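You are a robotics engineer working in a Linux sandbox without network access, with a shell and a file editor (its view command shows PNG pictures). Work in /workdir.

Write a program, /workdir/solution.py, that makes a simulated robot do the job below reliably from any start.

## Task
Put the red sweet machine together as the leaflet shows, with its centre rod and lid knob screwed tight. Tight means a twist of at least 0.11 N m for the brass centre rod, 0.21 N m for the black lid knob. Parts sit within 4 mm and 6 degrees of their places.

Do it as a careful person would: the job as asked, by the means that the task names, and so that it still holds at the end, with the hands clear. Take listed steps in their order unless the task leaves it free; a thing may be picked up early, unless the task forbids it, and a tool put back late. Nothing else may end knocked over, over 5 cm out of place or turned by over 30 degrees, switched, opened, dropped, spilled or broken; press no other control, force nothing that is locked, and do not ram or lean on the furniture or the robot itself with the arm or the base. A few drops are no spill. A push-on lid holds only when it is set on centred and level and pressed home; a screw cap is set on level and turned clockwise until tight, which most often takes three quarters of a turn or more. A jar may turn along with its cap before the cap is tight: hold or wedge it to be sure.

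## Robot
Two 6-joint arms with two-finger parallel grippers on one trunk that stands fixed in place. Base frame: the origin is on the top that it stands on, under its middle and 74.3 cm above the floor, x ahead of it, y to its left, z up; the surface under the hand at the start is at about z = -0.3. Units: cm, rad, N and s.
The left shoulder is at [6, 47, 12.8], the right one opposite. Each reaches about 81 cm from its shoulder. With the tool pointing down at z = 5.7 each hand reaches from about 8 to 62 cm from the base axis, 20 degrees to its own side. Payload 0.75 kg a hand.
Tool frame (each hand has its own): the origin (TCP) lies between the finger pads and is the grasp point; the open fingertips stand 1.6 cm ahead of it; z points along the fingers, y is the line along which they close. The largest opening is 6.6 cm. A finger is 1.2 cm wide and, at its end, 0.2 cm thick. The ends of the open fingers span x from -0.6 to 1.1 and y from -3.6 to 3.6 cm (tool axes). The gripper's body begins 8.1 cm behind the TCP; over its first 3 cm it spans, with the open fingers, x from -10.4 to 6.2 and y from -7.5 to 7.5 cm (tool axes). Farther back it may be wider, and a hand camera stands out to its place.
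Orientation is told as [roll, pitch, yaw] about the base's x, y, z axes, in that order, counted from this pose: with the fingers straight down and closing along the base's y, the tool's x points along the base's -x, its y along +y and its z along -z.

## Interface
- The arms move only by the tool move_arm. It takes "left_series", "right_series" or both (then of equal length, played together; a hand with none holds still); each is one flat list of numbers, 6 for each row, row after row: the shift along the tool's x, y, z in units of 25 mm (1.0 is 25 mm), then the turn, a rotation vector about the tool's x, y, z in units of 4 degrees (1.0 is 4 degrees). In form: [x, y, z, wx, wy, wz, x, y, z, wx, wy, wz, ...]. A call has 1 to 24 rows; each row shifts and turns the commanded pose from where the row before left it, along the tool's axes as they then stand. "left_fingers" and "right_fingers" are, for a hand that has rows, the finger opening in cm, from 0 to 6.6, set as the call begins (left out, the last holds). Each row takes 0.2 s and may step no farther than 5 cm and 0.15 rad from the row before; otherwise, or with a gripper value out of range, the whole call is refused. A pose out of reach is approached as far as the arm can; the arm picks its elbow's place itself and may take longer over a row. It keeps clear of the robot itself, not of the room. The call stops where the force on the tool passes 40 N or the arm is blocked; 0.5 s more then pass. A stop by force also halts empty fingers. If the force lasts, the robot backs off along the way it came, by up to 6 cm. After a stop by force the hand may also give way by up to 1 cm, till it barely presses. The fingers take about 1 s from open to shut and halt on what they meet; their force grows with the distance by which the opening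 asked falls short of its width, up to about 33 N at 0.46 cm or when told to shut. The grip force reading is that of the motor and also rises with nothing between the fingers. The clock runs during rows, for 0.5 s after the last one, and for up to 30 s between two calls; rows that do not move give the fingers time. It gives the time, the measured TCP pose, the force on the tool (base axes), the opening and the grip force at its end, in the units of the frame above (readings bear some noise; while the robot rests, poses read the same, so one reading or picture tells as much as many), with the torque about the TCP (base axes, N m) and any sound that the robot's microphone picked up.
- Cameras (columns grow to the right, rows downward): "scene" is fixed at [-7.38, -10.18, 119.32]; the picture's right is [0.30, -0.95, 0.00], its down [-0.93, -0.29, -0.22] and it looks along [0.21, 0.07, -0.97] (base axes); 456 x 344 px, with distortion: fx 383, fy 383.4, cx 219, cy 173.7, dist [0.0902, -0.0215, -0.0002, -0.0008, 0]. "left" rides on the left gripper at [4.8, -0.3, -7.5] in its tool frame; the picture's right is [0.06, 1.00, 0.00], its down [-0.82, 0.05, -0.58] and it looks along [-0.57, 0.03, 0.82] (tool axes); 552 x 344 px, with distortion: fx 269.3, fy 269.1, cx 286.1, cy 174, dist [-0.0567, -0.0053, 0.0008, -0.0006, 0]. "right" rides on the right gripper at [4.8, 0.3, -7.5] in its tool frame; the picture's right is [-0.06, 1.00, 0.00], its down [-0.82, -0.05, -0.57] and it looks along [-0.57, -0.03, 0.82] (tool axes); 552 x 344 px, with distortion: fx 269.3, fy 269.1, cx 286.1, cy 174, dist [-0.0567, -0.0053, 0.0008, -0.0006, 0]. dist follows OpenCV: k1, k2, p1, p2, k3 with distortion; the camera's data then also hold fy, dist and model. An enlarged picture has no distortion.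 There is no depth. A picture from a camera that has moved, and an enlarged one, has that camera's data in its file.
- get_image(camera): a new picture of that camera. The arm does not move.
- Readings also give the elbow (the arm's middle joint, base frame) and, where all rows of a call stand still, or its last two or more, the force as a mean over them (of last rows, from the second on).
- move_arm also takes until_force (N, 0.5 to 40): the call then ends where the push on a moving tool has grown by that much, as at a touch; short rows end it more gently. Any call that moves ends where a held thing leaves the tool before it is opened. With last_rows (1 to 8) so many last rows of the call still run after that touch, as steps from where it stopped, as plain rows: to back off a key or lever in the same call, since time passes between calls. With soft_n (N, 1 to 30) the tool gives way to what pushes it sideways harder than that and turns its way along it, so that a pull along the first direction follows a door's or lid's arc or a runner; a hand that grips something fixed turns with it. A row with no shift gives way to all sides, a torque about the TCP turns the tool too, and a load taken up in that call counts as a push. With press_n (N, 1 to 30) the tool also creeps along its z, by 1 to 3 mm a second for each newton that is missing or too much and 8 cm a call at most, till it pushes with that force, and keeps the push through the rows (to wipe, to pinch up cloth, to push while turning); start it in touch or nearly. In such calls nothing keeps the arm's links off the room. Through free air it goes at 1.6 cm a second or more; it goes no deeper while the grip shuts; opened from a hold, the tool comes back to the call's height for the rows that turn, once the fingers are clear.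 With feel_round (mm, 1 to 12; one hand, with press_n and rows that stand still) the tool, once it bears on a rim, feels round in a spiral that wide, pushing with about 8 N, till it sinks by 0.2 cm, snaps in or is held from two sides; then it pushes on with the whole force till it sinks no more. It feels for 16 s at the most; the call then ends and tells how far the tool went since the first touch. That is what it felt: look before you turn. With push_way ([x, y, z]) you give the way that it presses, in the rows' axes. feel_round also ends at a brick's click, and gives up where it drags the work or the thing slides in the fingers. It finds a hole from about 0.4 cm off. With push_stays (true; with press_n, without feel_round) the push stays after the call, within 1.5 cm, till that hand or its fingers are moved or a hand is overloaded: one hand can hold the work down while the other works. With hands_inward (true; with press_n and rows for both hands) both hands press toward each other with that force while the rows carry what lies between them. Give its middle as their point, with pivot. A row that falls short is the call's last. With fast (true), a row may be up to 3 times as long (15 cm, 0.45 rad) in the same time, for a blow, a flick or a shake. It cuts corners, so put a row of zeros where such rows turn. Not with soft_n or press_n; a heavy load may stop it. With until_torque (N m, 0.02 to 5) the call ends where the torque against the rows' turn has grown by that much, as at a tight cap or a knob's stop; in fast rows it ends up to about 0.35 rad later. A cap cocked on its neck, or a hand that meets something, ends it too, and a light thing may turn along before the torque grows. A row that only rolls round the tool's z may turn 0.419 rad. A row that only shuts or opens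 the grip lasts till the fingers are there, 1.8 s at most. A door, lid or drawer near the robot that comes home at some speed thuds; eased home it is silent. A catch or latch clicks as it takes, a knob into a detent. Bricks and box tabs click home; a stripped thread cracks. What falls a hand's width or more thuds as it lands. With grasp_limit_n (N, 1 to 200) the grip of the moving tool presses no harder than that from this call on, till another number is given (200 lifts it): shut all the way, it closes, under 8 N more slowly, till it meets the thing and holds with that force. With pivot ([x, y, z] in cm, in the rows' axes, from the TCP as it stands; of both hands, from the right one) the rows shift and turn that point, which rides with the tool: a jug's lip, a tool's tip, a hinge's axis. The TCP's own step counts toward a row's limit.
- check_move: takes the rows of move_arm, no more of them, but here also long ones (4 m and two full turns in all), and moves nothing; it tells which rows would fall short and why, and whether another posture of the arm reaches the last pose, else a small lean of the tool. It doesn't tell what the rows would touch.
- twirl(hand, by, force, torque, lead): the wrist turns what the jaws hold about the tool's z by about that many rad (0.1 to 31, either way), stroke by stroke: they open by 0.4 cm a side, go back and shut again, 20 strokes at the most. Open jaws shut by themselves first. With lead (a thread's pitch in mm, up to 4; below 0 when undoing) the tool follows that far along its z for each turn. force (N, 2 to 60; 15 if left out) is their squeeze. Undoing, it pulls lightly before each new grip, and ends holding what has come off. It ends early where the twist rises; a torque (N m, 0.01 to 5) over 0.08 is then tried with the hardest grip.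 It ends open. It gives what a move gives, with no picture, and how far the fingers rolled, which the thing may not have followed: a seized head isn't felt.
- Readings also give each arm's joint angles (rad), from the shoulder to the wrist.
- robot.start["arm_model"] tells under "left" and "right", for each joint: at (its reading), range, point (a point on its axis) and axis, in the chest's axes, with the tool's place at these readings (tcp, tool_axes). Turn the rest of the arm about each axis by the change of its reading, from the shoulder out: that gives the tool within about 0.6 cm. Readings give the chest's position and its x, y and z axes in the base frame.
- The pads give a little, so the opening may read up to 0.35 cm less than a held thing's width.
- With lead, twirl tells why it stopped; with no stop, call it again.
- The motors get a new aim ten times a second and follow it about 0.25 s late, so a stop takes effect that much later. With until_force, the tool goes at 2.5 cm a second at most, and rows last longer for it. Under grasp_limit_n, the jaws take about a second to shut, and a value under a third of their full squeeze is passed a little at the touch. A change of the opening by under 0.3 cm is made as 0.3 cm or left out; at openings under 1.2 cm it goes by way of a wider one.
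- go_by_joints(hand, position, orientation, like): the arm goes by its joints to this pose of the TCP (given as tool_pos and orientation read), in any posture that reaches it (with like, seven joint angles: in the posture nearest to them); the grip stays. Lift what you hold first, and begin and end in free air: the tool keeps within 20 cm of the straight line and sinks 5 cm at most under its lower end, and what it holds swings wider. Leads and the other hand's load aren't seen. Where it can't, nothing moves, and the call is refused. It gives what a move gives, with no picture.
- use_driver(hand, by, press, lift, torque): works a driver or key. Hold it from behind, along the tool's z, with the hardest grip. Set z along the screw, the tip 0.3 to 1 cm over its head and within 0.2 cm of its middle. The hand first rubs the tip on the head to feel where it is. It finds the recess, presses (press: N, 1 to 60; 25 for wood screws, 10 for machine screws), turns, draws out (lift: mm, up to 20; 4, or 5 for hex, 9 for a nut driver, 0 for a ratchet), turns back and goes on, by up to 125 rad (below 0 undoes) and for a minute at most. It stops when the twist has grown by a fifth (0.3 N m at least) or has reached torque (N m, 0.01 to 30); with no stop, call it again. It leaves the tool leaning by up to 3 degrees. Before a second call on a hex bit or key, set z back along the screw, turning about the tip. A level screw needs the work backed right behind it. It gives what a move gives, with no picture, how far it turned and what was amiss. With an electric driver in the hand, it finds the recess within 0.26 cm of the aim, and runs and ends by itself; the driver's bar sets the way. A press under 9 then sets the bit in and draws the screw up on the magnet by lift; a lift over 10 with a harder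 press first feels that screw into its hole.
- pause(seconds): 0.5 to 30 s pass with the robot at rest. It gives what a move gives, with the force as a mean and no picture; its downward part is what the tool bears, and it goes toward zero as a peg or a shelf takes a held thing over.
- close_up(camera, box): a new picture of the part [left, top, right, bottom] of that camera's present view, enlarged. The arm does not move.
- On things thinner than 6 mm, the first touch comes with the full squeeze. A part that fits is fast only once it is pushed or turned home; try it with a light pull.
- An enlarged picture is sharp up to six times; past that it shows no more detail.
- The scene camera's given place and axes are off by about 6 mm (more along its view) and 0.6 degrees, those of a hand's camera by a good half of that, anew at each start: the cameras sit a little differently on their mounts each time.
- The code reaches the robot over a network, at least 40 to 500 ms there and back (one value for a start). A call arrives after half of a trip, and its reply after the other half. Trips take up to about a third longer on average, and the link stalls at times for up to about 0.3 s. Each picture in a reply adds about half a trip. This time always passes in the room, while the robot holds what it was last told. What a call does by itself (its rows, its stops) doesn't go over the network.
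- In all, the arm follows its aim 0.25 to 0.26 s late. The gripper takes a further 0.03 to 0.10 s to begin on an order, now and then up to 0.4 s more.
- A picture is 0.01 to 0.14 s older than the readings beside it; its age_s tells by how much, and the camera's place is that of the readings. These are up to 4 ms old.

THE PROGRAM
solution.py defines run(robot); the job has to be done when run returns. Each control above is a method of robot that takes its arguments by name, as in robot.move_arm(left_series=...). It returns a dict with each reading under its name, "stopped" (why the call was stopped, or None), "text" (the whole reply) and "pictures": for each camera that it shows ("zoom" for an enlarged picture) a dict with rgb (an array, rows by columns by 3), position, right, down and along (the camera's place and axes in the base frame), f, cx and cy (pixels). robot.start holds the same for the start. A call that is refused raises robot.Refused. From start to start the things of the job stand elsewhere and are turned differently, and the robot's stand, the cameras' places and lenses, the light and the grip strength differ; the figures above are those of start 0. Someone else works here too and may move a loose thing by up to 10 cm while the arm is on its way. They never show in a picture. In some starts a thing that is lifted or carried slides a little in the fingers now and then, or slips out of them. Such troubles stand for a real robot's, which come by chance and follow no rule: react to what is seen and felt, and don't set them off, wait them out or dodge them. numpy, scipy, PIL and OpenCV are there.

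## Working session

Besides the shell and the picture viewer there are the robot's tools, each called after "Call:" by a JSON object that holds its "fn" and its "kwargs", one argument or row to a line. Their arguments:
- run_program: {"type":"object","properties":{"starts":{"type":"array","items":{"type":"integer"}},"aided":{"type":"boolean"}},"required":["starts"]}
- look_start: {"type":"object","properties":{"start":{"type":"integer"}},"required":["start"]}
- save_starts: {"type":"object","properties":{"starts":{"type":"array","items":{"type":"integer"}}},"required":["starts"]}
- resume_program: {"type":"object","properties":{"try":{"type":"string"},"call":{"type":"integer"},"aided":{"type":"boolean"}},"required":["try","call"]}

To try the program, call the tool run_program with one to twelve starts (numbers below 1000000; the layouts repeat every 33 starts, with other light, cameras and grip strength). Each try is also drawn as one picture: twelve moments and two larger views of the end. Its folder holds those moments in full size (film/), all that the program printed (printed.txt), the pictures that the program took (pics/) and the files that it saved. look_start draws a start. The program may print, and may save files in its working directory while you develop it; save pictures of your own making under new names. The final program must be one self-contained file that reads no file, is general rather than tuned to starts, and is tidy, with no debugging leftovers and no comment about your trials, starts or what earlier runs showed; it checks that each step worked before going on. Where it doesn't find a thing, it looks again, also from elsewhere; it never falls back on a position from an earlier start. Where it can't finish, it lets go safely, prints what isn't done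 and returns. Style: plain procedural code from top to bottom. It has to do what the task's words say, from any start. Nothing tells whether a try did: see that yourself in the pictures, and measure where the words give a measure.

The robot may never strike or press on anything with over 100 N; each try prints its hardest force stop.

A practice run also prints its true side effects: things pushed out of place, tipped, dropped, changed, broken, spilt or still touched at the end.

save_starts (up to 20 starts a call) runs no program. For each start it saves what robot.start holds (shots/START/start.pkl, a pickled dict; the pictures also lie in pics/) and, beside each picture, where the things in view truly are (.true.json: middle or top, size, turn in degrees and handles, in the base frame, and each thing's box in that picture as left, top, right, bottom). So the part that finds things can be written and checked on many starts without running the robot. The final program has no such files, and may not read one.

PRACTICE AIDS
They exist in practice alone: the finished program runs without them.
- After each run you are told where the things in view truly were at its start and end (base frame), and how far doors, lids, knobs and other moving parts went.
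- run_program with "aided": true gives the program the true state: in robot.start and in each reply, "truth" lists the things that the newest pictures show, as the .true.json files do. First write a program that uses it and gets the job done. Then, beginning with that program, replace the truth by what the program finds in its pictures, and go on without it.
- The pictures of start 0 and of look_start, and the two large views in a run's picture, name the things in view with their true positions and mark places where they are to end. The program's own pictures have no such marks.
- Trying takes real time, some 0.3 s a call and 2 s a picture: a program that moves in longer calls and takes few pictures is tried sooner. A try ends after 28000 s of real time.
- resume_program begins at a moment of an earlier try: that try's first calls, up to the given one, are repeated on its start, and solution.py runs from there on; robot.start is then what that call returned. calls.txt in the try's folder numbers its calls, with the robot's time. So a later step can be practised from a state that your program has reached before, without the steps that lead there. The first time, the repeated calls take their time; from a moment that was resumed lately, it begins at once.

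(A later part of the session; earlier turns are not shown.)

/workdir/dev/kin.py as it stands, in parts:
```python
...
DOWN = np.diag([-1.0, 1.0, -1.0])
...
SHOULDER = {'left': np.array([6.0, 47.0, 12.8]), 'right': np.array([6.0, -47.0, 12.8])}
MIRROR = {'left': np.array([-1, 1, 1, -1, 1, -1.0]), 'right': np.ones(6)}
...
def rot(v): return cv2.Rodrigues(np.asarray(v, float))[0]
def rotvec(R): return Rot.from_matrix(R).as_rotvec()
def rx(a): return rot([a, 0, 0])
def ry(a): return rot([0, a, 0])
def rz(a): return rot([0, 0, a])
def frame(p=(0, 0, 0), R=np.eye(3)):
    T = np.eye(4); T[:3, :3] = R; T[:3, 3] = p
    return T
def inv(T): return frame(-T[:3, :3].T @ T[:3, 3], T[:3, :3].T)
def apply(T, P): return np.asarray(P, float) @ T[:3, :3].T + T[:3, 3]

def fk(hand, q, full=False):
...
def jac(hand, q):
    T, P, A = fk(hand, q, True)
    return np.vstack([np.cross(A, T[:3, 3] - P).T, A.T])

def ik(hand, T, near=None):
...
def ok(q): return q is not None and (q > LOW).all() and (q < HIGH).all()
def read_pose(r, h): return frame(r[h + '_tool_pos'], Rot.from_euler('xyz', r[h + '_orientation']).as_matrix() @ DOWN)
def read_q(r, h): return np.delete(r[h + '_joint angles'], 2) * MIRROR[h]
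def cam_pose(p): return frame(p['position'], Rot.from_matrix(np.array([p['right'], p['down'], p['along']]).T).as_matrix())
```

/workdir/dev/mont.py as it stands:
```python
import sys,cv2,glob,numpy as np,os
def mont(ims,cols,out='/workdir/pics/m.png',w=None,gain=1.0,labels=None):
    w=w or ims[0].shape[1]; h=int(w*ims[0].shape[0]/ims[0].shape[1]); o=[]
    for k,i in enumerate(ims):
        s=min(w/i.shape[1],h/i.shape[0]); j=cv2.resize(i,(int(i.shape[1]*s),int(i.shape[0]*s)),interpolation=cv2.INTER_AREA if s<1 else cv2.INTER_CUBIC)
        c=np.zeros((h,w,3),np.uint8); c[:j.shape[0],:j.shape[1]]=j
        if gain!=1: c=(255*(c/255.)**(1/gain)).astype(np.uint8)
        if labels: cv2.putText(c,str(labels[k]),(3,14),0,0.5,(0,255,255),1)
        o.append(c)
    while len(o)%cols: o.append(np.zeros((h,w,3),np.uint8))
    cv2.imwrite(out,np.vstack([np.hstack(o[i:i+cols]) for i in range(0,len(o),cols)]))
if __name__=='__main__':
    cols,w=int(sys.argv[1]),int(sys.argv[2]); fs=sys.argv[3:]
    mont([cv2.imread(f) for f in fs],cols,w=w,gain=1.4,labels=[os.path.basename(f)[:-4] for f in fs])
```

View /workdir/pics/m.png

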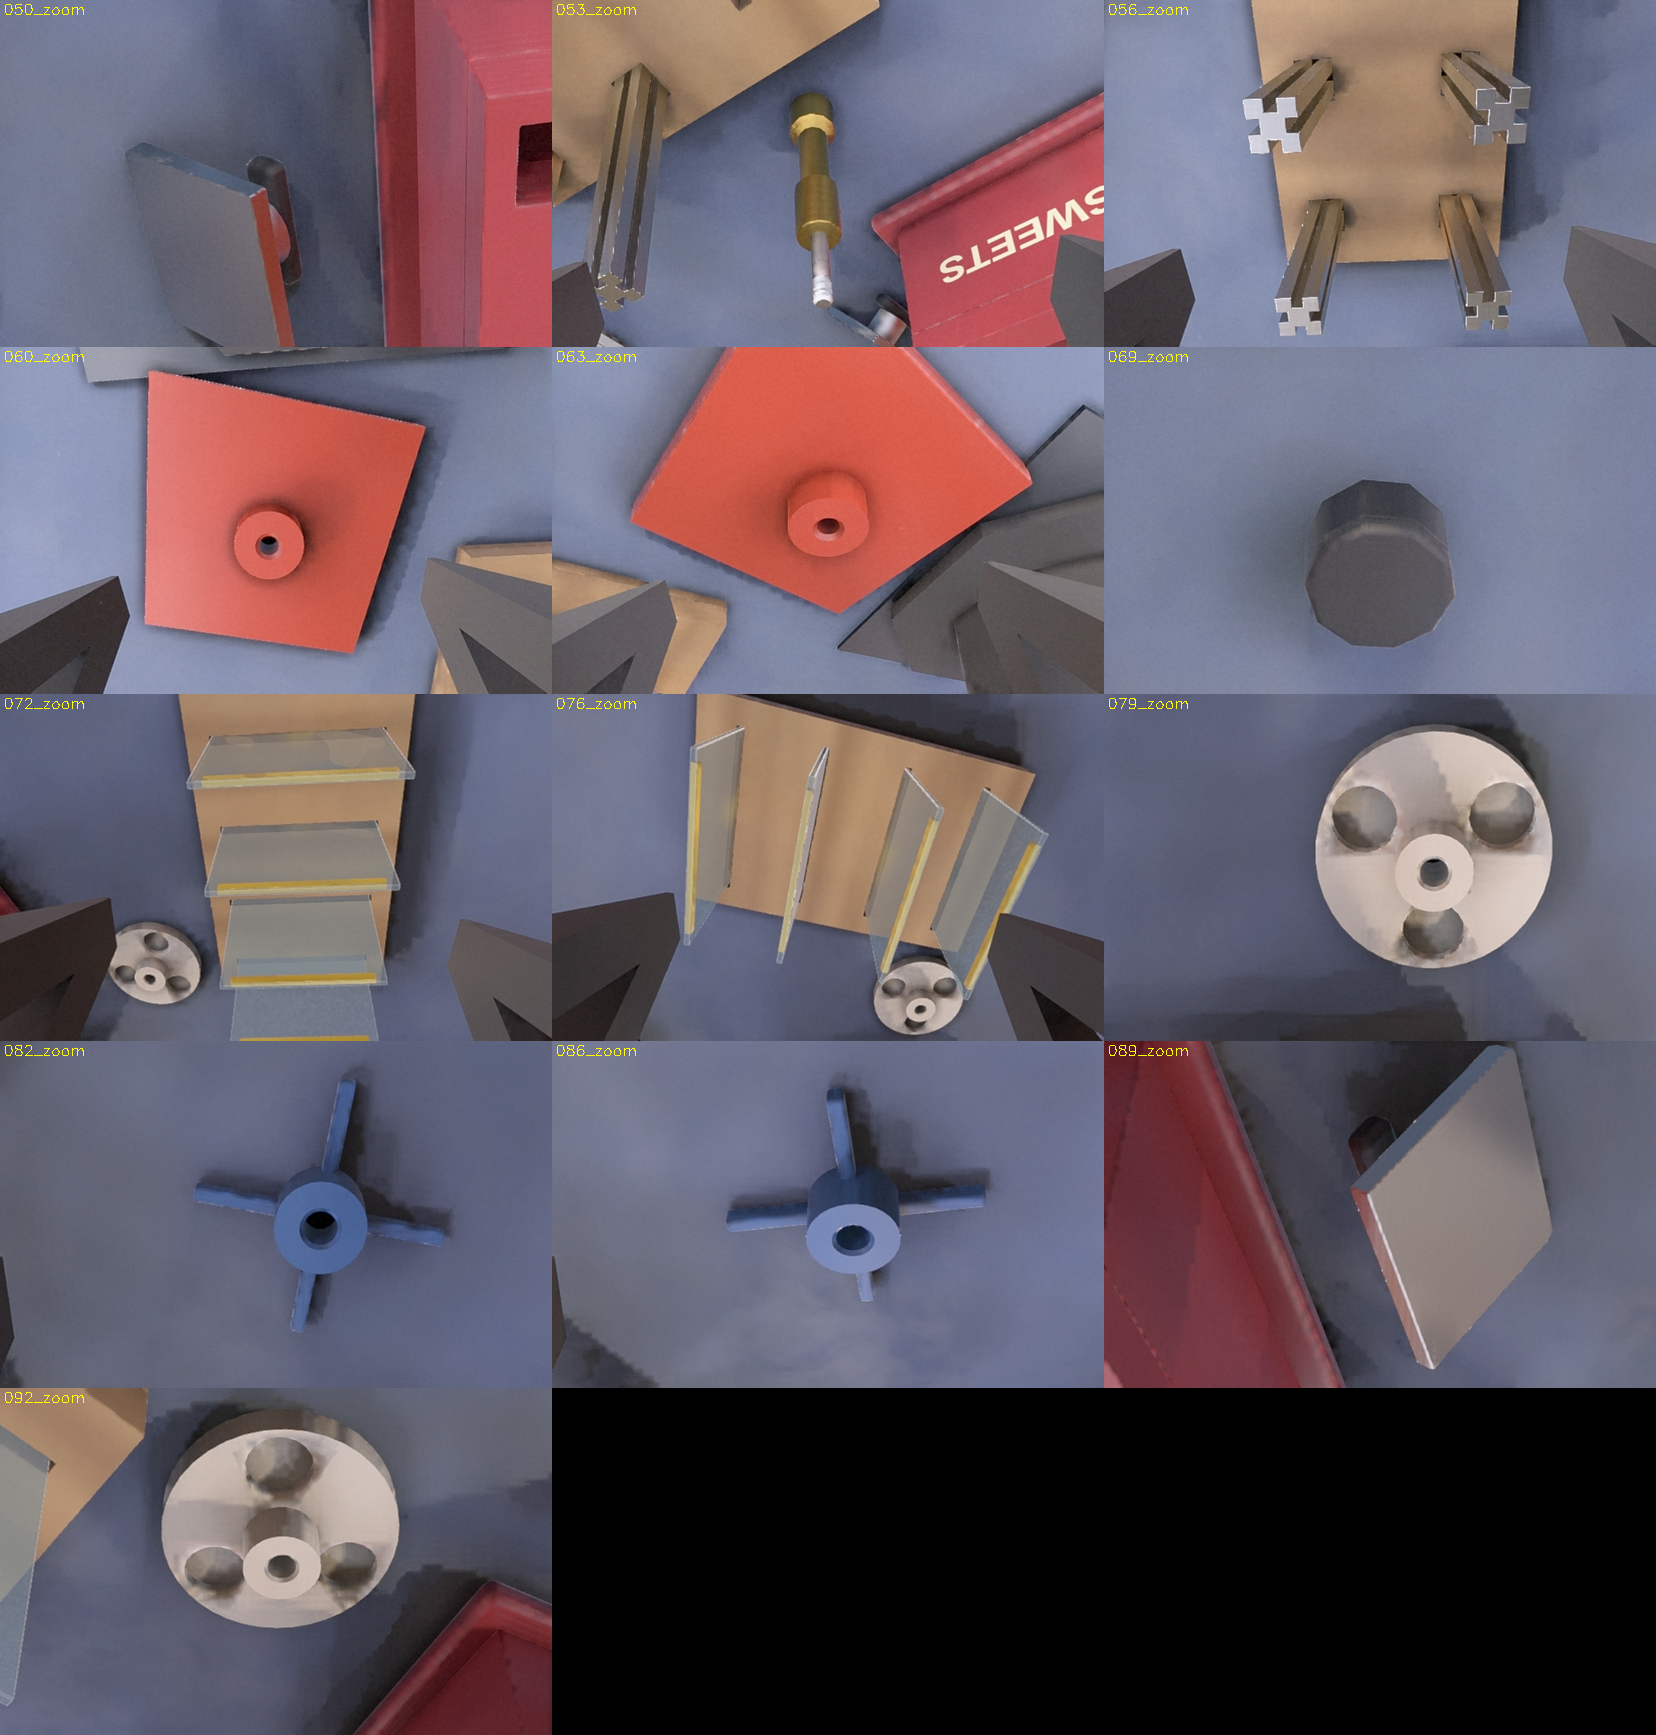

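```bash
cd /workdir; rm pics/m.png; python3 dev/mont.py 3 552 $(ls runs/006_start7/pics/*zoom.png | sed -n '1,3p;7p;10p;28p;29p;31p') runs/006_start7/pics/009_right.png; sed -i "s|^if __name__=='__main__':|if __name__=='__main__':\n    os.path.exists('/workdir/pics/m.png') and os.remove('/workdir/pics/m.png')|" dev/mont.py
```

```text
(no output)
```

View /workdir/pics/m.png

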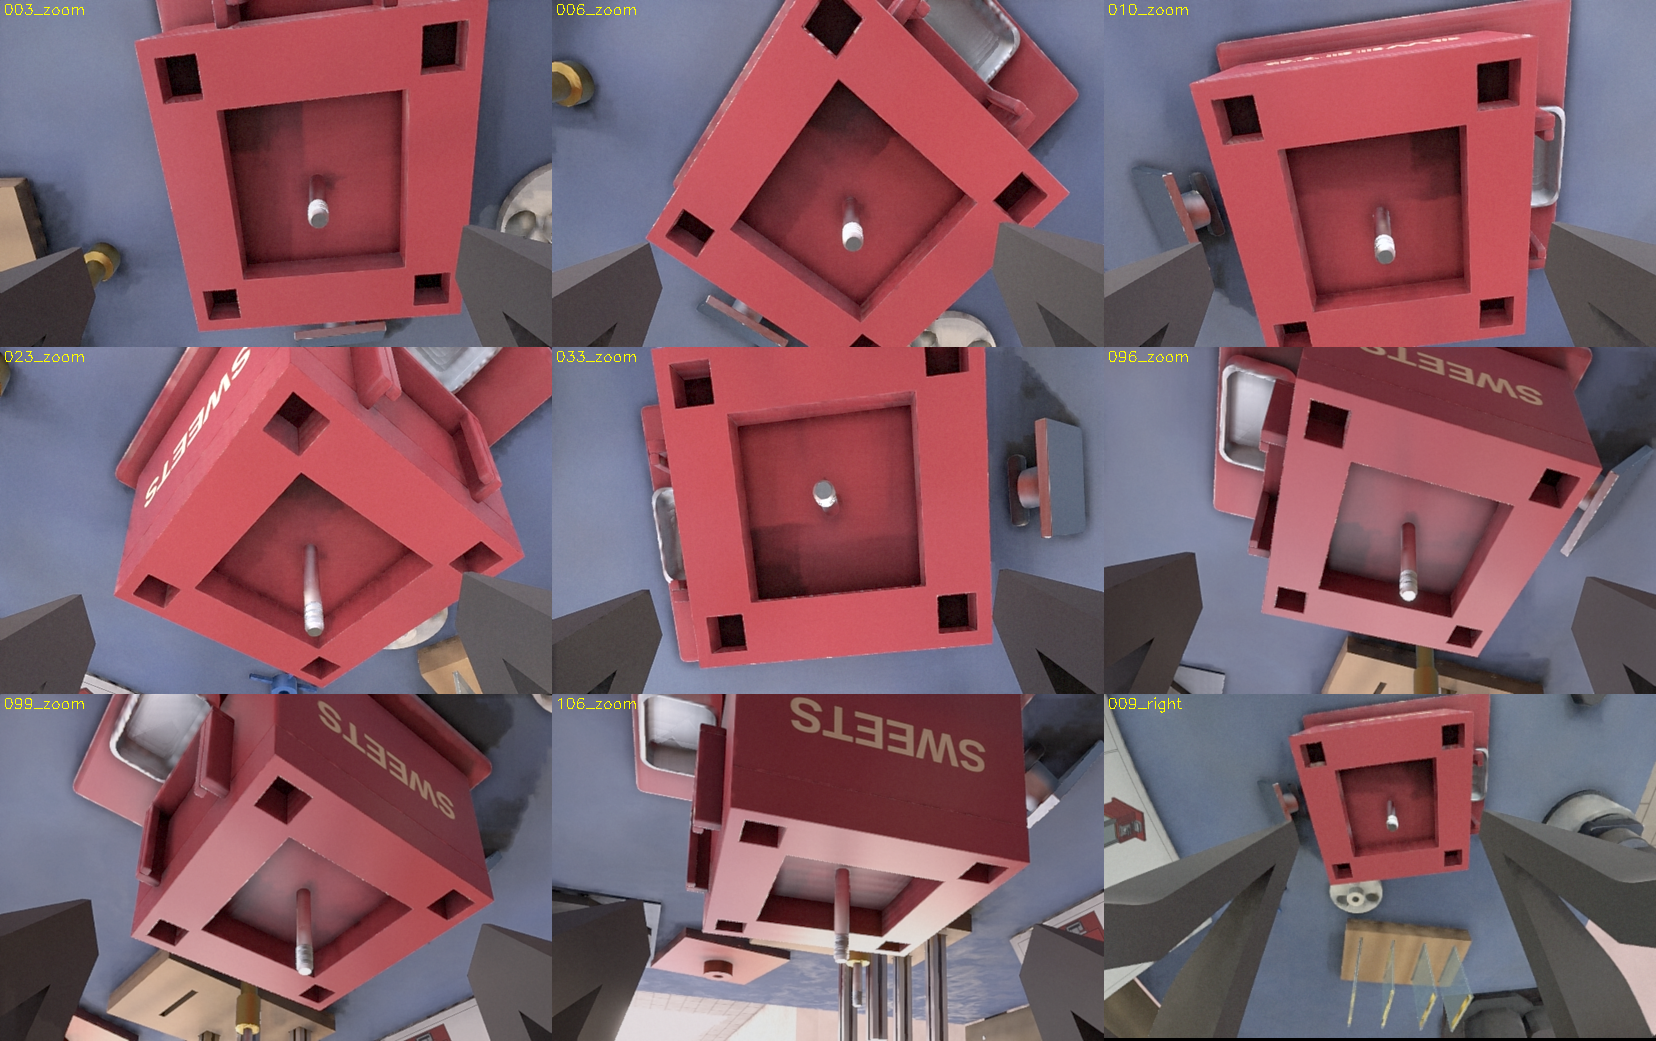

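```bash
cd /workdir/dev; cat > vis0.py <<'E'
from kin import *
import json,pickle
np.set_printoptions(precision=3,suppress=True,linewidth=170)
def make_view(p):
    img=cv2.GaussianBlur(np.sqrt(p['rgb'].astype(np.float32)+4)*16,(0,0),0.8)
    return dict(rgb=p['rgb'],img=img,T=cam_pose(p),f=np.array([p['f'],p.get('fy',p['f'])]),c=np.array([p['cx'],p['cy']]),dist=np.array(p.get('dist',np.zeros(5)),float))
def load_view(f):
    p=json.load(open(f+'.json')); p['rgb']=cv2.imread(f+'.png')[:,:,::-1].copy(); return make_view(p)
def to_pixels(v,Q):
    n=Q[...,:2]/np.maximum(Q[...,2:],1e-3); k=v['dist']
    if k.any():
        x,y=n[...,0],n[...,1]; r=np.minimum(x*x+y*y,2.5); s=1+k[0]*r+k[1]*r*r
        n=np.stack([x*s+2*k[2]*x*y+k[3]*(r+2*x*x),y*s+k[2]*(r+2*y*y)+2*k[3]*x*y],-1)
    return n*v['f']+v['c']
def project(v,P): return to_pixels(v,apply(inv(v['T']),P))
def rays(v,uv):
    K=np.array([[v['f'][0],0,v['c'][0]],[0,v['f'][1],v['c'][1]],[0,0,1]])
    n=cv2.undistortPoints(np.asarray(uv,float).reshape(-1,1,2),K,v['dist'])[:,0]
    return np.c_[n,np.ones(len(n))]@v['T'][:3,:3].T
def on_plane(v,uv,z,ax=2):
    d=rays(v,uv); o=v['T'][:3,3]
    return o+d*((z-o[ax])/d[:,ax:ax+1])
def edge_search(v,uv,nrm,reach):
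    s=np.arange(-reach-1,reach+1.01,0.5)
    g=(uv[:,None]+nrm[:,None]*s[None,:,None]).astype(np.float32)
    pr=cv2.remap(v['img'],g[...,0],g[...,1],cv2.INTER_LINEAR,borderMode=cv2.BORDER_REPLICATE)
    m=np.linalg.norm(pr[:,2:]-pr[:,:-2],axis=2); s=s[1:-1]
    pk=(m[:,1:-1]>=m[:,:-2])&(m[:,1:-1]>m[:,2:])
    sc=np.where(pk,np.minimum(m[:,1:-1],12+0.1*m[:,1:-1]),0)*np.exp(-0.5*(s[1:-1]/reach*1.3)**2)
    i=sc.argmax(1)+1; a=np.arange(len(uv)); l,c,r=m[a,i-1],m[a,i],m[a,i+1]
    return s[i]+0.25*np.clip((r-l)/np.maximum(2*c-l-r,1e-6),-1,1),np.where(sc.max(1)>0,c,0)
def seg(a,b,n):
    t=((np.arange(n)+0.5)/n*0.9+0.05)[:,None]; a,b=np.array(a,float),np.array(b,float)
    return np.hstack([a+(b-a)*t,np.tile((b-a)/np.linalg.norm(b-a),(n,1))])
def sq(cx,cy,hx,hy,z,n):
    c=[(cx-hx,cy-hy,z),(cx+hx,cy-hy,z),(cx+hx,cy+hy,z),(cx-hx,cy+hy,z)]
    return np.vstack([seg(c[i],c[(i+1)%4],n) for i in range(4)])
def ring(r,z,n=36,c=(0,0)):
    a=np.arange(n)*2*np.pi/n
    return np.c_[c[0]+r*np.cos(a),c[1]+r*np.sin(a),np.full(n,z),-np.sin(a),np.cos(a),np.zeros(n)]
def match(v,E,reach):
    uv=project(v,E[:,:3]); t=project(v,E[:,:3]+0.01*E[:,3:])-uv; t/=np.linalg.norm(t,axis=1)[:,None]+1e-12; n=np.c_[-t[:,1],t[:,0]]
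    d,m=edge_search(v,uv,n,reach); H,W=v['img'].shape[:2]
    good=(m>2.5)&(uv[:,0]>3)&(uv[:,1]>3)&(uv[:,0]<W-4)&(uv[:,1]<H-4)
    return uv+n*d[:,None],n,good
def draw(v,E,s=1,col=(0,255,0),im=None):
    if im is None: im=cv2.resize(v['rgb'][:,:,::-1].copy(),None,fx=s,fy=s,interpolation=cv2.INTER_CUBIC)
    for p in (project(v,E[:,:3])+0.5)*s-0.5:
        if abs(p).max()<1e4: cv2.circle(im,(int(p[0]*16),int(p[1]*16)),12,col,-1,cv2.LINE_AA,4)
    return im
E
cat > m1.py <<'E'
from vis0 import *
v=load_view('../runs/004_start7/pics/010_zoom'); v2=load_view('../runs/004_start7/pics/011_zoom')
B=inv(frame([23.4,-8.4,-0.3],rz(np.radians(-87))))
for z in (9.5,10.2):
  print(apply(B,on_plane(v,np.array([(302,42),(612,219),(371,478),(53,270),(305,62),(340,81),(310,111),(275,91),(314,125),(496,233),(357,379),(172,263)])/1.5,z))[:,:2].T)
print(apply(B,on_plane(v,np.array([(334,184)])/1.5,13.4)))
for z in (7,7.5,8,8.5):print(apply(B,on_plane(v,np.array([(334,284)])/1.5,z)))
L=pickle.load(open('../runs/006_start7/log.pkl','rb'))
for e in L[:40]:
    if e[0]=='go':
        h=e[1];q=read_q(e[3],h);J=jac(h,q)
        tau=J.T@np.r_[np.array(e[3][h+'_wrist_force'])/100,e[3][h+'_wrist_torque']]
        print(read_pose(e[3],h)[:3,3]-e[2][:3,3],(q-ik(h,e[2]))*1000,tau)
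E
python3 m1.py
```

```text
[[ 8.296  8.323 -5.383 -5.185  7.594  7.638  5.854  5.838  5.421  5.368 -2.506 -2.469]
 [ 8.422 -5.029 -5.095  8.548  7.737  6.194  6.153  7.712  5.637 -2.271 -2.329  5.58 ]]
[[ 7.781  7.807 -5.787 -5.59   7.084  7.128  5.358  5.343  4.929  4.876 -2.933 -2.896]
 [ 8.02  -5.321 -5.387  8.144  7.34   5.81   5.769  7.316  5.257 -2.585 -2.643  5.201]]
[[ 1.036  1.406 13.7  ]]
[[1.797 1.923 7.3  ]]
[[1.476 1.681 7.8  ]]
[[1.156 1.438 8.3  ]]
[[0.835 1.196 8.8  ]]
[-0.018 -0.24  -0.669] [-2.784  6.667 14.974  2.     4.766 -5.784] [-0.37   1.244  3.483 -0.205  2.295 -0.019]
[ 0.057  0.271 -1.138] [ 0.033 26.57   0.323  2.     2.515  0.431] [ 0.155 -0.379 -3.357  0.017 -2.257  0.012]
[-0.066  0.113 -1.148] [ 3.802 19.278 11.49   0.    -1.361  3.599] [ 0.358  1.249  1.283  0.244  0.108 -0.002]
[-0.131 -0.093 -0.708] [ 2.398  2.663 20.744  0.    -6.     2.592] [-0.011  1.551  3.731 -0.015  1.996  0.02 ]
[ 0.087 -0.226 -0.688] [-4.421  3.729 18.472  0.    -4.794  4.172] [-0.122  0.966  3.296 -0.08   2.23   0.021]
[ 0.05   0.109 -0.575] [ 3.207 16.934 -2.508 -6.231  4.691 -2.632] [-0.566  0.144 -2.575  0.071 -1.664 -0.02 ]
[ 0.038  0.082 -0.565] [-2.863 16.919 -0.491  5.158  7.127 -1.617] [ 0.433 -0.325 -3.234 -0.097 -1.829 -0.008]
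[-0.007 -0.21  -0.753] [-3.186  1.246 20.805  6.269 -7.4   -2.739] [-0.636  0.86   2.974  0.37   1.579 -0.026]
[ 0.041 -0.197 -0.718] [ 0.754  5.15  17.174 -5.    -2.916 -6.645] [ 0.105  1.374  3.528 -0.054  2.179 -0.007]
[ 0.066  0.21  -0.943] [ 4.17  20.664  1.066 -6.824 -0.571 -4.199] [-0.208 -0.367 -3.126  0.149 -1.854 -0.085]
[ 0.033 -0.197 -0.654] [-4.642  3.291 18.423  3.769 -2.211  7.116] [ 0.889  1.361  3.581 -0.015  2.194  0.008]
[ 0.07  -0.115 -0.682] [-3.119  6.774 12.791  4.06  -1.426  1.547] [-0.067  0.124  1.612  0.022  1.37  -0.011]
[ 0.202  0.282 -0.575] [-1.931 22.473 -5.396  0.653  8.118 -1.566] [-0.006 -0.295 -3.031  0.03  -1.86  -0.04 ]
[-0.001 -0.072 -0.196] [ 1.971  4.016 -1.231 -6.138  5.225  5.312] [-0.055 -1.05  -0.928  0.2    0.05   0.029]
```

```bash
cd /workdir/dev; cat > m2.py <<'E'
from vis0 import *
from mont import mont
from scipy.optimize import least_squares
L=pickle.load(open('../runs/006_start7/log.pkl','rb'))
B=frame([23.4,-8.4,-0.3],rz(np.radians(-87)))@frame([0,1.7,0])
def top(p,z=10.2):
    a,s,hs,hr=p
    return np.vstack([sq(0,0,a,a,z,16),sq(0,0,hr,hr,z,12)]+[sq(i*s,j*s,hs,hs,z,4) for i in(-1,1) for j in (-1,1)])
p=np.array([6.8,5.35,0.85,3.95])
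def step(x): return frame(x[:3],rot(x[3:6]))
def fit(v,E,reaches):
    for reach in reaches:
        tg,n,g=match(v,E,reach); T0=v['T'].copy(); C=frame([0,0,10.2])
        def res(x):
            v['T']=C@step(x)@inv(C)@T0
            return np.r_[((project(v,E[:,:3])-tg)*n).sum(1)[g],x*[1,1,1,20,20,20]*reach/10]
        r=least_squares(res,np.zeros(6),loss='cauchy',f_scale=max(0.4,reach/6)); e=res(r.x)[:-6]
    return (abs(e)<1).sum(),np.median(abs(e))
def coarse(v):
    # slide the socket pattern over a top view
    g=np.arange(-14,14,0.1); X,Y=np.meshgrid(g,g); uv=project(v,np.stack([X,Y,0*X+10.2],-1)).astype('f')
    o=cv2.remap(v['img'],uv[...,0],uv[...,1],1); red=np.clip(o[...,0]-np.maximum(o[...,1],o[...,2]),0,20)/20*o[...,0]
    t=np.arange(-7.5,7.51,0.1); x,y=np.meshgrid(t,t); best=(-1,)
    for a in np.radians([-6,-3,0,3,6]):
        u,w=abs(x*np.cos(a)+y*np.sin(a)),abs(-x*np.sin(a)+y*np.cos(a))
        T=((np.maximum(u,w)<6.8)&(np.maximum(u,w)>3.95)&(np.maximum(abs(u-5.35),abs(w-5.35))>.85)).astype('f')
        _,m,_,l=cv2.minMaxLoc(cv2.matchTemplate(red,T,cv2.TM_CCOEFF_NORMED)); best=max(best,(m,l,a))
    v['T']=inv(frame([best[1][0]*.1-6.5,best[1][1]*.1-6.5,0],rz(best[2])))@v['T']
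Z=[(i,e) for i,e in enumerate(L) if e[0]=='zoom']; Z=Z[:13]+Z[27:]
V=[]
for i,e in Z:
    h=e[1]; w=make_view(L[i-1][3]['pictures'][h]); w['T']=inv(B)@w['T']; T0=w['T'].copy(); coarse(w); a=fit(w,top(p),[6,5,4,3,2,2])
    v=make_view(e[3]['pictures']['zoom']); v['T']=w['T'].copy(); b=fit(v,top(p),[5,3,2,2]); v.update(h=h,q=read_q(e[2],h),T0=T0,tool=read_pose(e[2],h),wide=w); V.append(v)
for it in range(3):
    M=[match(v,top(p),2.5) for v in V]; T0=[v['T'].copy() for v in V]
    def res(x):
        E=top(np.r_[6.8,x[:3]]); o=[]
        for k,v in enumerate(V):
            v['T']=T0[k]@step(x[3+6*k:9+6*k]); tg,n,g=M[k]; o.append(((project(v,E[:,:3])-tg)*n).sum(1)[g])
        return np.concatenate(o)
    r=least_squares(res,np.r_[p[1:],np.zeros(6*len(V))],loss='cauchy',f_scale=0.4,x_scale='jac',max_nfev=15); e=res(r.x); p[1:]=r.x[:3]; print(p,np.median(abs(e)))
for v in V:
    b=fit(v,top(p),[2]); a=fit(v['wide'],top(p),[2,2])
    tool=B@v['T']@inv(B@v['T0'])@v['tool']
    print(v['h'][0],a[0],b[0],v['q'].round(2),(tool[:3,3]-v['tool'][:3,3]).round(2),np.degrees(rotvec(tool[:3,:3]@v['tool'][:3,:3].T)).round(1),np.degrees(rotvec(v['tool'][:3,:3].T@tool[:3,:3])).round(1),(apply(v['wide']['T']@inv(v['T']),[0,0,10.2])-[0,0,10.2]).round(2))
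pickle.dump(V,open('/tmp/V.pkl','wb'))
E
python3 m2.py
```

```text
[6.8   5.284 0.844 3.954] 0.1832595803817459
[6.8   5.282 0.844 3.954] 0.1900940233790806
[6.8   5.282 0.843 3.954] 0.18657681699818437
r 170 164 [1.18 0.23 1.14 0.   1.79 1.18] [ 0.22 -0.7  -0.28] [-1.5  1.1 -0.2] [1.5 1.1 0.2] [-0.02  0.02  0.02]
r 158 129 [1.13 0.18 1.29 0.   1.7  0.35] [ 0.18 -0.62 -0.36] [-1.4  1.1 -0.3] [0.2 1.8 0.3] [0.02 0.02 0.07]
r 176 155 [ 1.08  0.18  1.3   0.    1.7  -0.5 ] [ 0.18 -0.67 -0.32] [-1.1  1.3 -0.2] [-1.3  1.1  0.2] [-0.02 -0.02 -0.  ]
r 153 141 [ 1.04  0.23  1.21  0.    1.72 -1.32] [ 0.28 -0.58 -0.3 ] [-1.2  1.7 -0.2] [-2.  -0.4  0.2] [ 0.01 -0.04  0.02]
r 175 175 [ 1.04  0.33  1.06  0.    1.77 -2.1 ] [ 0.23 -0.56 -0.29] [-1.2  1.6 -0.2] [-1.2 -1.6  0.2] [ 0.03 -0.01  0.05]
r 169 168 [ 0.78 -0.27  1.9   0.32  1.24 -0.86] [ 0.1  -0.41 -0.43] [-0.5  1.8  0.2] [-1.7  0.5  0.5] [-0.   -0.02  0.04]
r 172 162 [ 1.35 -0.33  1.95 -0.24  1.18  0.62] [ 0.49 -0.75 -0.51] [-1.4  1.2 -0.7] [0.4 1.8 0.6] [-0.01 -0.03  0.04]
r 170 168 [ 1.5   0.1   1.44 -0.34  1.59  1.48] [ 0.43 -0.81 -0.37] [-1.5  0.6 -0.9] [1.7 0.7 0.3] [-0.01  0.02  0.  ]
r 140 145 [ 1.17  0.32  1.08 -0.    1.76  1.95] [ 0.26 -0.65 -0.29] [-1.5  1.5 -0.2] [2.1 0.1 0.2] [ 0.03  0.1  -0.01]
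r 144 140 [ 0.94 -0.09  1.69  0.26  1.22  2.45] [ 0.16 -0.47 -0.46] [-0.8  1.9  0.3] [ 1.9 -0.8  0.5] [ 0.04  0.04 -0.01]
r 143 147 [0.98 0.39 1.06 0.23 1.86 1.04] [ 0.25 -0.55 -0.25] [-1.4  1.6  0.4] [1.5 1.6 0. ] [-0.   -0.02 -0.  ]
r 145 123 [1.1  0.4  1.02 0.01 1.91 0.06] [ 0.26 -0.62 -0.24] [-1.4  1.3 -0.2] [-0.5  1.9  0.1] [-0.02 -0.01  0.03]
r 167 143 [ 1.14 -0.15  1.4  -0.02  1.74  0.09] [ 0.25 -0.78 -0.29] [-1.2  1.4 -0.1] [-0.5  1.7  0.2] [-0.03 -0.03  0.08]
l 176 169 [-1.25  0.16  1.26  0.01  1.4  -0.02] [-0.62 -0.51  0.12] [-1.3 -0.  -4.3] [ 1.7 -1.2  3.9] [0.02 0.04 0.03]
l 176 176 [-1.49  0.04  1.55  0.32  1.17 -0.68] [-0.67 -0.42  0.05] [ 0.4  0.2 -4. ] [1.9 0.4 3.6] [-0.01  0.02  0.04]
l 95 90 [-0.91  0.08  1.48 -0.4   1.25  0.9 ] [-0.38 -2.67  1.49] [ 2.3 -1.3 -2.9] [0.6 2.5 2.9] [-0.08  0.04  0.07]
l 171 172 [-1.26 -0.3   2.15  0.06  0.53 -0.08] [-0.53 -0.19  0.41] [-0.6 -1.5 -2.3] [ 0.7 -1.1  2.5] [-0.02  0.13  0.02]
```

```bash
cd /workdir/dev; cat > t2.py <<'E'
import pickle,time
LOG=[]
def run(robot):
    st=robot.start
    mount={h:inv(read_pose(st,h))@cam_pose(st['pictures'][h]) for h in SHOULDER}
    b=[t for t in st['truth'] if 'body' in t['name']][0]
    B=frame(b['centre'][:2]+[b['foot_top_z'][0]],rz(np.radians(b['yaw'])))@frame([0,1.7,0])
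    P=apply(B,[0,0,10.2]); rng=np.random.default_rng(0)
    def goj(h,T):
        q=ik(h,T)
        try:
            return robot.go_by_joints(hand=h,position=T[:3,3].tolist(),orientation=Rot.from_matrix(T[:3,:3]@DOWN).as_euler('xyz').tolist(),like=np.insert(q*MIRROR[h],2,0).tolist())
        except robot.Refused as e:
            print('refused',str(e)[:100])
    for h in SHOULDER: goj(h,frame(SHOULDER[h]+[28,0,20],DOWN))
    for h in SHOULDER:
        n=0
        while n<30:
            R=rz(rng.uniform(-3.14,3.14))@ry(-rng.uniform(-.4,.9))@rx(rng.uniform(-.3,.3))@DOWN
            C=frame((0,0,0),R)@mount[h]; d=rng.uniform(22,50); u=np.array([rng.uniform(-.6,.6),rng.uniform(-.4,-.25),1])
            T=frame(P-C[:3,:3]@u/np.linalg.norm(u)*d-C[:3,3],R); p=T[:3,3]
            if not ok(ik(h,T)) or p[2]<20 or p[0]>42 or np.hypot(p[0],p[1])<20 or np.hypot(*(p-SHOULDER[h])[:2])<22 or p[0]<5: continue
            w=p-20*T[:3,2]
            if w[0]>45 or np.hypot(w[0],w[1])<20: continue
            r=goj(h,T)
            if r is None: continue
            n+=1; c=np.array([286,174])+269*u[:2]; w=min(11/d*269*np.linalg.norm(u),c[1]+10)
            z=robot.close_up(camera=h,box=[max(0,int(c[0]-w*1.6)),max(0,int(c[1]-w)),min(552,int(c[0]+w*1.6)),int(c[1]+w)])
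            r.pop('truth'); LOG.append((h,T,r,z['pictures']['zoom']))
        goj(h,frame(SHOULDER[h]+[28,0,20],DOWN))
    pickle.dump((B,LOG),open('log.pkl','wb'))
E
cat kin.py t2.py > ../solution.py
```

```text
(no output)
```

Call:
{"fn": "run_program", "kwargs": {
  "starts": [7,13,25],
  "aided": true
}}

```text
start 7: the program ran to its end; ended at 151 s after 124 calls; force stops 0; side effects: none; picture: runs/007_start7/film.png
truly, at the start (base frame, cm): red sweet machine body middle [23.4, -8.4, 6.6], turned -87.0 degrees; grooved corner post middle [36.9, -29.7, 6.7], turned -92.0 degrees; grooved corner post middle [43.6, -29.9, 6.7], turned -92.0 degrees; grooved corner post middle [36.8, -36.7, 6.7], turned -92.0 degrees; grooved corner post middle [43.5, -36.9, 6.7], turned -92.0 degrees; yellow-edged window pane middle [17.3, 22.7, 5.8], turned -104.0 degrees; yellow-edged window pane middle [22.1, 21.5, 5.8], turned -104.0 degrees; yellow-edged window pane middle [27.4, 20.3, 5.8], turned -104.0 degrees; yellow-edged window pane middle [32.3, 19.1, 5.8], turned -104.0 degrees; coin plate middle [36.9, -7.0, 1.2], turned -84.0 degrees; white dispensing wheel middle [30.8, 7.1, 0.9], turned -90.0 degrees; blue stirrer middle [44.1, 6.8, 0.4], turned -161.0 degrees; square red lid middle [24.5, -49.9, 1.1], turned 76.0 degrees; brass centre rod middle [32.2, -23.2, 5.7], turned -60.0 degrees; black lid knob middle [3.6, -16.7, 0.6], turned -143.0 degrees; holed post rack middle [36.3, -33.2, 0.7], turned -92.0 degrees
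truly, at the end (base frame, cm): red sweet machine body middle [23.4, -8.4, 6.6], turned -87.0 degrees; grooved corner post middle [36.9, -29.7, 6.7], turned -92.0 degrees; grooved corner post middle [43.6, -29.9, 6.7], turned -92.0 degrees; grooved corner post middle [36.8, -36.7, 6.7], turned -92.0 degrees; grooved corner post middle [43.5, -36.9, 6.7], turned -92.0 degrees; yellow-edged window pane middle [17.3, 22.7, 5.8], turned -104.0 degrees; yellow-edged window pane middle [22.1, 21.5, 5.8], turned -104.0 degrees; yellow-edged window pane middle [27.4, 20.3, 5.8], turned -104.0 degrees; yellow-edged window pane middle [32.3, 19.1, 5.8], turned -104.0 degrees; coin plate middle [36.9, -7.0, 1.2], turned -84.0 degrees; white dispensing wheel middle [30.8, 7.1, 0.9], turned -90.0 degrees; blue stirrer middle [44.1, 6.8, 0.4], turned -161.0 degrees; square red lid middle [24.5, -49.9, 1.1], turned 76.0 degrees; brass centre rod middle [32.2, -23.2, 5.7], turned -60.0 degrees; black lid knob middle [3.6, -16.7, 0.6], turned -143.0 degrees; holed post rack middle [36.3, -33.2, 0.7], turned -92.0 degrees

start 13: the program ran to its end; ended at 192 s after 124 calls; force stops 0; side effects: none; picture: runs/007_start13/film.png
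truly, at the start (base frame, cm): red sweet machine body middle [15.7, 7.8, 6.6], turned -87.0 degrees; grooved corner post middle [15.8, -8.4, 6.8], turned -77.0 degrees; grooved corner post middle [22.4, -6.9, 6.8], turned -77.0 degrees; grooved corner post middle [17.3, -15.2, 6.8], turned -77.0 degrees; grooved corner post middle [23.9, -13.7, 6.8], turned -77.0 degrees; yellow-edged window pane middle [21.7, 36.0, 5.8], turned -87.0 degrees; yellow-edged window pane middle [26.7, 36.2, 5.8], turned -87.0 degrees; yellow-edged window pane middle [32.1, 36.5, 5.8], turned -87.0 degrees; yellow-edged window pane middle [37.1, 36.8, 5.8], turned -87.0 degrees; coin plate middle [30.8, 1.9, 1.2], turned -34.0 degrees; white dispensing wheel middle [20.5, 22.5, 1.0], turned -97.0 degrees; blue stirrer middle [32.4, 24.7, 0.5], turned -80.0 degrees; square red lid middle [29.4, -34.6, 1.2], turned -69.0 degrees; brass centre rod middle [39.9, -2.3, 5.8], turned -99.0 degrees; black lid knob middle [39.9, 10.0, 0.7], turned 26.0 degrees; holed post rack middle [16.1, -11.9, 0.8], turned -77.0 degrees
truly, at the end (base frame, cm): red sweet machine body middle [15.7, 7.8, 6.6], turned -87.0 degrees; grooved corner post middle [15.8, -8.4, 6.8], turned -77.0 degrees; grooved corner post middle [22.4, -6.9, 6.8], turned -77.0 degrees; grooved corner post middle [17.3, -15.2, 6.8], turned -77.0 degrees; grooved corner post middle [23.9, -13.7, 6.8], turned -77.0 degrees; yellow-edged window pane middle [21.7, 36.0, 5.8], turned -87.0 degrees; yellow-edged window pane middle [26.7, 36.2, 5.8], turned -87.0 degrees; yellow-edged window pane middle [32.1, 36.5, 5.8], turned -87.0 degrees; yellow-edged window pane middle [37.1, 36.8, 5.8], turned -87.0 degrees; coin plate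 middle [30.8, 1.9, 1.2], turned -34.0 degrees; white dispensing wheel middle [20.5, 22.5, 1.0], turned -97.0 degrees; blue stirrer middle [32.4, 24.7, 0.5], turned -80.0 degrees; square red lid middle [29.4, -34.6, 1.2], turned -69.0 degrees; brass centre rod middle [39.9, -2.3, 5.8], turned -99.0 degrees; black lid knob middle [39.9, 10.0, 0.7], turned 26.0 degrees; slotted pane rack middle [29.4, 36.4, 1.1], turned -87.0 degrees

start 25: the program ran to its end; ended at 156 s after 124 calls; force stops 0; side effects: none; picture: runs/007_start25/film.png
truly, at the start (base frame, cm): red sweet machine body middle [24.8, 1.3, 6.5], turned 5.0 degrees; grooved corner post middle [31.1, -12.8, 6.6], turned -88.0 degrees; grooved corner post middle [37.8, -12.5, 6.6], turned -88.0 degrees; grooved corner post middle [31.4, -19.8, 6.6], turned -88.0 degrees; grooved corner post middle [38.1, -19.5, 6.6], turned -88.0 degrees; yellow-edged window pane middle [20.7, 32.5, 5.7], turned -71.0 degrees; yellow-edged window pane middle [25.4, 34.1, 5.7], turned -71.0 degrees; yellow-edged window pane middle [30.5, 35.8, 5.7], turned -71.0 degrees; yellow-edged window pane middle [35.2, 37.4, 5.7], turned -71.0 degrees; coin plate middle [51.8, -25.7, 1.1], turned 6.0 degrees; white dispensing wheel middle [29.8, 17.7, 0.9], turned -103.0 degrees; blue stirrer middle [42.6, 11.4, 0.4], turned 163.0 degrees; square red lid middle [26.3, -40.9, 1.1], turned -71.0 degrees; brass centre rod middle [40.5, 0.0, 5.6], turned -93.0 degrees; black lid knob middle [9.5, 16.1, 0.6], turned 106.0 degrees; holed post rack middle [30.8, -16.3, 0.7], turned -88.0 degrees
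truly, at the end (base frame, cm): red sweet machine body middle [24.8, 1.3, 6.5], turned 5.0 degrees; grooved corner post middle [31.1, -12.8, 6.6], turned -88.0 degrees; grooved corner post middle [37.8, -12.5, 6.6], turned -88.0 degrees; grooved corner post middle [31.4, -19.8, 6.6], turned -88.0 degrees; grooved corner post middle [38.1, -19.5, 6.6], turned -88.0 degrees; yellow-edged window pane middle [20.7, 32.5, 5.7], turned -71.0 degrees; yellow-edged window pane middle [25.4, 34.1, 5.7], turned -71.0 degrees; yellow-edged window pane middle [30.5, 35.8, 5.7], turned -71.0 degrees; yellow-edged window pane middle [35.2, 37.4, 5.7], turned -71.0 degrees; coin plate middle [51.8, -25.7, 1.1], turned 6.0 degrees; white dispensing wheel middle [29.8, 17.7, 0.9], turned -103.0 degrees; blue stirrer middle [42.6, 11.4, 0.4], turned 163.0 degrees; square red lid middle [26.3, -40.9, 1.1], turned -71.0 degrees; brass centre rod middle [40.5, 0.0, 5.6], turned -93.0 degrees; black lid knob middle [9.5, 16.1, 0.6], turned 106.0 degrees; slotted pane rack middle [28.0, 35.0, 1.0], turned -71.0 degrees
```

```bash
cd /workdir/dev; cat > m3.py <<'E'
exec(open('m2.py').read().split('Z=[(i,e)')[0])
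p=np.array([6.8,5.282,0.843,3.954]); out={}
for s in (7,13,25):
    B,L=pickle.load(open('../runs/007_start%d/log.pkl'%s,'rb'))
    for h,T,r,z in L:
        v=make_view(z); T0=v['T'].copy(); v['T']=inv(B)@v['T']; coarse(v); a=fit(v,top(p),[14,10,8,6,5,4,3,2,2])
        print(a[0],end=' ')
        if a[0]>125: out.setdefault((s,h),[]).append(dict(q=read_q(r,h),qc=ik(h,T),tool=read_pose(r,h),T0=T0,T=B@v['T'],B=B,v=v,r=r))
    print()
pickle.dump(out,open('/tmp/cal.pkl','wb'))
E
python3 m3.py
cat > m4.py <<'E'
from vis0 import *
D=pickle.load(open('/tmp/cal.pkl','rb'))
def feats(h,d):
    T,P,A=fk(h,d['q'],True); c=apply(d['B'],[0,0,10.2]); q=d['q']
    tw=lambda a,p:np.r_[np.cross(a,c-p),a]; sh=lambda a:np.r_[a,0,0,0]
    J=[tw(A[i],P[i]) for i in range(6)]; F={}
    F['off']=J
    ms=[((P[1]+P[2])/2,0.8,1),((P[2]+P[3])/2,0.7,2),(P[3]+T[:3,2]*9,0.8,5)]
    g=[sum(m*9.8*np.cross(p-P[i],[0,0,-1])@A[i]/100 for p,m,k in ms if k>=i) for i in range(6)]
    F['grav']=[J[i]*g[i] for i in (1,2,3,4)]
    F['cam']=[sh(T[:3,i]) for i in range(3)]+[tw(T[:3,i],d['T0'][:3,3]) for i in range(3)]
    F['body']=[sh(a) for a in np.eye(3)]+[tw(np.eye(3)[2],c)]
    F['tilt']=[tw(a,P[0]) for a in np.eye(3)[:2]]
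    F['scale']=[sh(d['T'][:3,3]-c)]
    F['len']=[sh((P[2]-P[1])/30),sh(A[3])]
    F['gain']=[J[i]*q[i] for i in range(6)]
    F['sin']=[J[i]*f(q[i]) for i in range(6) for f in (np.sin,np.cos)]
    F['sin2']=[J[i]*f(2*q[i]) for i in range(6) for f in (np.sin,np.cos)]
    e=d['qc']-q+[0,.012,.009,0,0,0]
    F['lash']=[J[i]*np.tanh(e[i]/0.002) for i in range(6)]
    F['glash']=[J[i]*np.tanh(g[i]/0.03) for i in (3,4)]
    X=d['T']@inv(d['T0']); y=np.r_[c-apply(inv(X),c),rotvec(X[:3,:3])]
    return F,y
W=np.array([1,1,1,15,15,15])
base=['off','cam','body']
for keys in [base,base+['scale'],base+['scale','grav']]+[base+['scale','grav',k] for k in ('tilt','len','gain','sin','sin2','lash','glash')]:
    print(keys[3:],end=' ')
    for (s,h),ds in D.items():
        FY=[feats(h,d) for d in ds]; A=np.vstack([np.array(sum((F[k] for k in keys),[])).T*W[:,None] for F,y in FY]); y=np.concatenate([y*W for F,y in FY])
        sc=np.linalg.norm(A,axis=0); x=np.linalg.solve(A.T@A+np.diag(sc**2*1e-5),A.T@y); e=(y-A@x).reshape(-1,6)
        print('%.3f/%.2f'%(e[:,:3].std(),np.degrees(e[:,3:].std()/15)),end='  ')
    print()
keys=base+['scale','grav','lash','glash']
for (s,h),ds in D.items():
        FY=[feats(h,d) for d in ds]; A=np.vstack([np.array(sum((F[k] for k in keys),[])).T*W[:,None] for F,y in FY]); y=np.concatenate([y*W for F,y in FY])
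        pr=np.r_[[.05]*6,[.3]*3,[.006]*3,[.04]*3,.005,.02,[.02]*4,[.005]*8]; x=np.linalg.solve(A.T@A+np.diag((0.04/pr)**2),A.T@y); e=(y-A@x).reshape(-1,6)
        print(s,h,len(ds),'%.3f/%.2f'%(e[:,:3].std(),np.degrees(e[:,3:].std()/15)),'off',(x[:6]*1000).round(),'cam',x[6:9].round(2),(x[9:12]*1000).round(),'sc %.4f'%x[16],'g',(x[17:21]*1000).round(1),'l',(x[21:]*1000).round(1))
E
python3 m4.py
```

```text
152 61 114 83 175 134 79 62 157 171 164 152 146 90 135 91 128 148 137 90 176 88 54 123 171 167 145 145 70 171 147 156 172 167 163 141 27 161 144 124 151 169 171 153 134 127 163 166 173 26 138 100 162 162 158 172 149 119 136 150 
164 122 167 175 158 128 150 175 176 174 166 170 167 154 143 176 169 109 154 167 166 152 170 78 175 173 142 174 79 152 139 164 159 162 76 91 172 169 82 172 173 166 166 162 163 161 167 158 87 170 99 161 71 165 139 159 137 168 165 163 
136 165 58 56 71 137 156 136 144 162 170 154 167 155 169 174 172 157 107 163 162 142 164 151 114 140 172 169 154 157 140 143 132 154 61 157 123 105 132 148 165 171 160 66 130 145 58 104 151 102 153 74 90 72 39 139 155 120 120 58 
[] 0.079/0.11  0.073/0.15  0.087/0.19  0.092/0.16  0.101/0.15  0.076/0.18  
['scale'] 0.040/0.11  0.027/0.15  0.042/0.20  0.041/0.14  0.047/0.14  0.031/0.17  
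['scale', 'grav'] 0.035/0.11  0.026/0.15  0.042/0.18  0.038/0.13  0.046/0.13  0.032/0.16  
['scale', 'grav', 'tilt'] 0.036/0.10  0.026/0.14  0.025/0.09  0.024/0.09  0.042/0.13  0.023/0.15  
['scale', 'grav', 'len'] 0.035/0.11  0.025/0.15  0.041/0.18  0.037/0.12  0.045/0.13  0.032/0.15  
['scale', 'grav', 'gain'] 0.031/0.09  0.024/0.15  0.039/0.18  0.036/0.12  0.043/0.13  0.031/0.15  
['scale', 'grav', 'sin'] 0.029/0.09  0.022/0.14  0.040/0.17  0.035/0.12  0.042/0.13  0.029/0.13  
['scale', 'grav', 'sin2'] 0.028/0.09  0.021/0.14  0.039/0.17  0.035/0.12  0.043/0.13  0.030/0.14  
['scale', 'grav', 'lash'] 0.029/0.11  0.025/0.15  0.041/0.18  0.037/0.13  0.043/0.13  0.030/0.15  
['scale', 'grav', 'glash'] 0.032/0.11  0.026/0.15  0.042/0.18  0.038/0.13  0.046/0.13  0.030/0.16  
7 left 18 0.040/0.14 off [  6.  -1.   3. -36. -24.  92.] cam [-0.46 -0.05  0.1 ] [2. 3. 2.] sc 0.0118 g [0.2 0.1 1.8 0.7] l [ 0.1 -0.  -0.6 -0.1 -0.6  0.5 -0.4 -2.9]
7 right 25 0.029/0.15 off [-16.   4.  -3.  12.  32.   7.] cam [-0.06  0.02  0.57] [ 2. -2.  0.] sc 0.0115 g [-0.2 -0.9  3.4 -4.8] l [-0.  -0.1  0.3 -0.1  0.3 -0.   0.2  1.7]
13 left 26 0.042/0.19 off [  3.  -2.  13. -10.   9. -38.] cam [ 0.55  0.28 -0.33] [-0. -0. -1.] sc 0.0154 g [ 0.2 -5.3 15.9  6. ] l [-0.4 -0.5  0.2 -0.   0.4  0.1 -1.1  0.1]
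13 right 24 0.041/0.14 off [ 16.  -0.  26.  -6. -55.  31.] cam [ 0.47 -0.1   0.18] [10.  8.  1.] sc 0.0163 g [ 0.1 -3.6 -2.6  6. ] l [ 0.1  0.3 -0.1  0.2  0.1  0.1  0.2  0.2]
25 left 25 0.044/0.13 off [-18.   2.  -8.  27. -27.  10.] cam [ 0.23 -0.2   0.17] [-0.  2.  1.] sc 0.0164 g [0.3 2.8 7.9 7.3] l [ 0.2  0.2 -0.5 -0.7  0.2 -0.1 -0.5  0. ]
25 right 16 0.031/0.16 off [ 27.   0. -10. -61. -17.  17.] cam [ 0.13 -0.78  0.37] [6. 1. 2.] sc 0.0122 g [ 0.1  0.8 12.5  8.1] l [-0.3 -0.3 -0.1 -0.4 -0.1 -1.2 -0.2  0.9]
```

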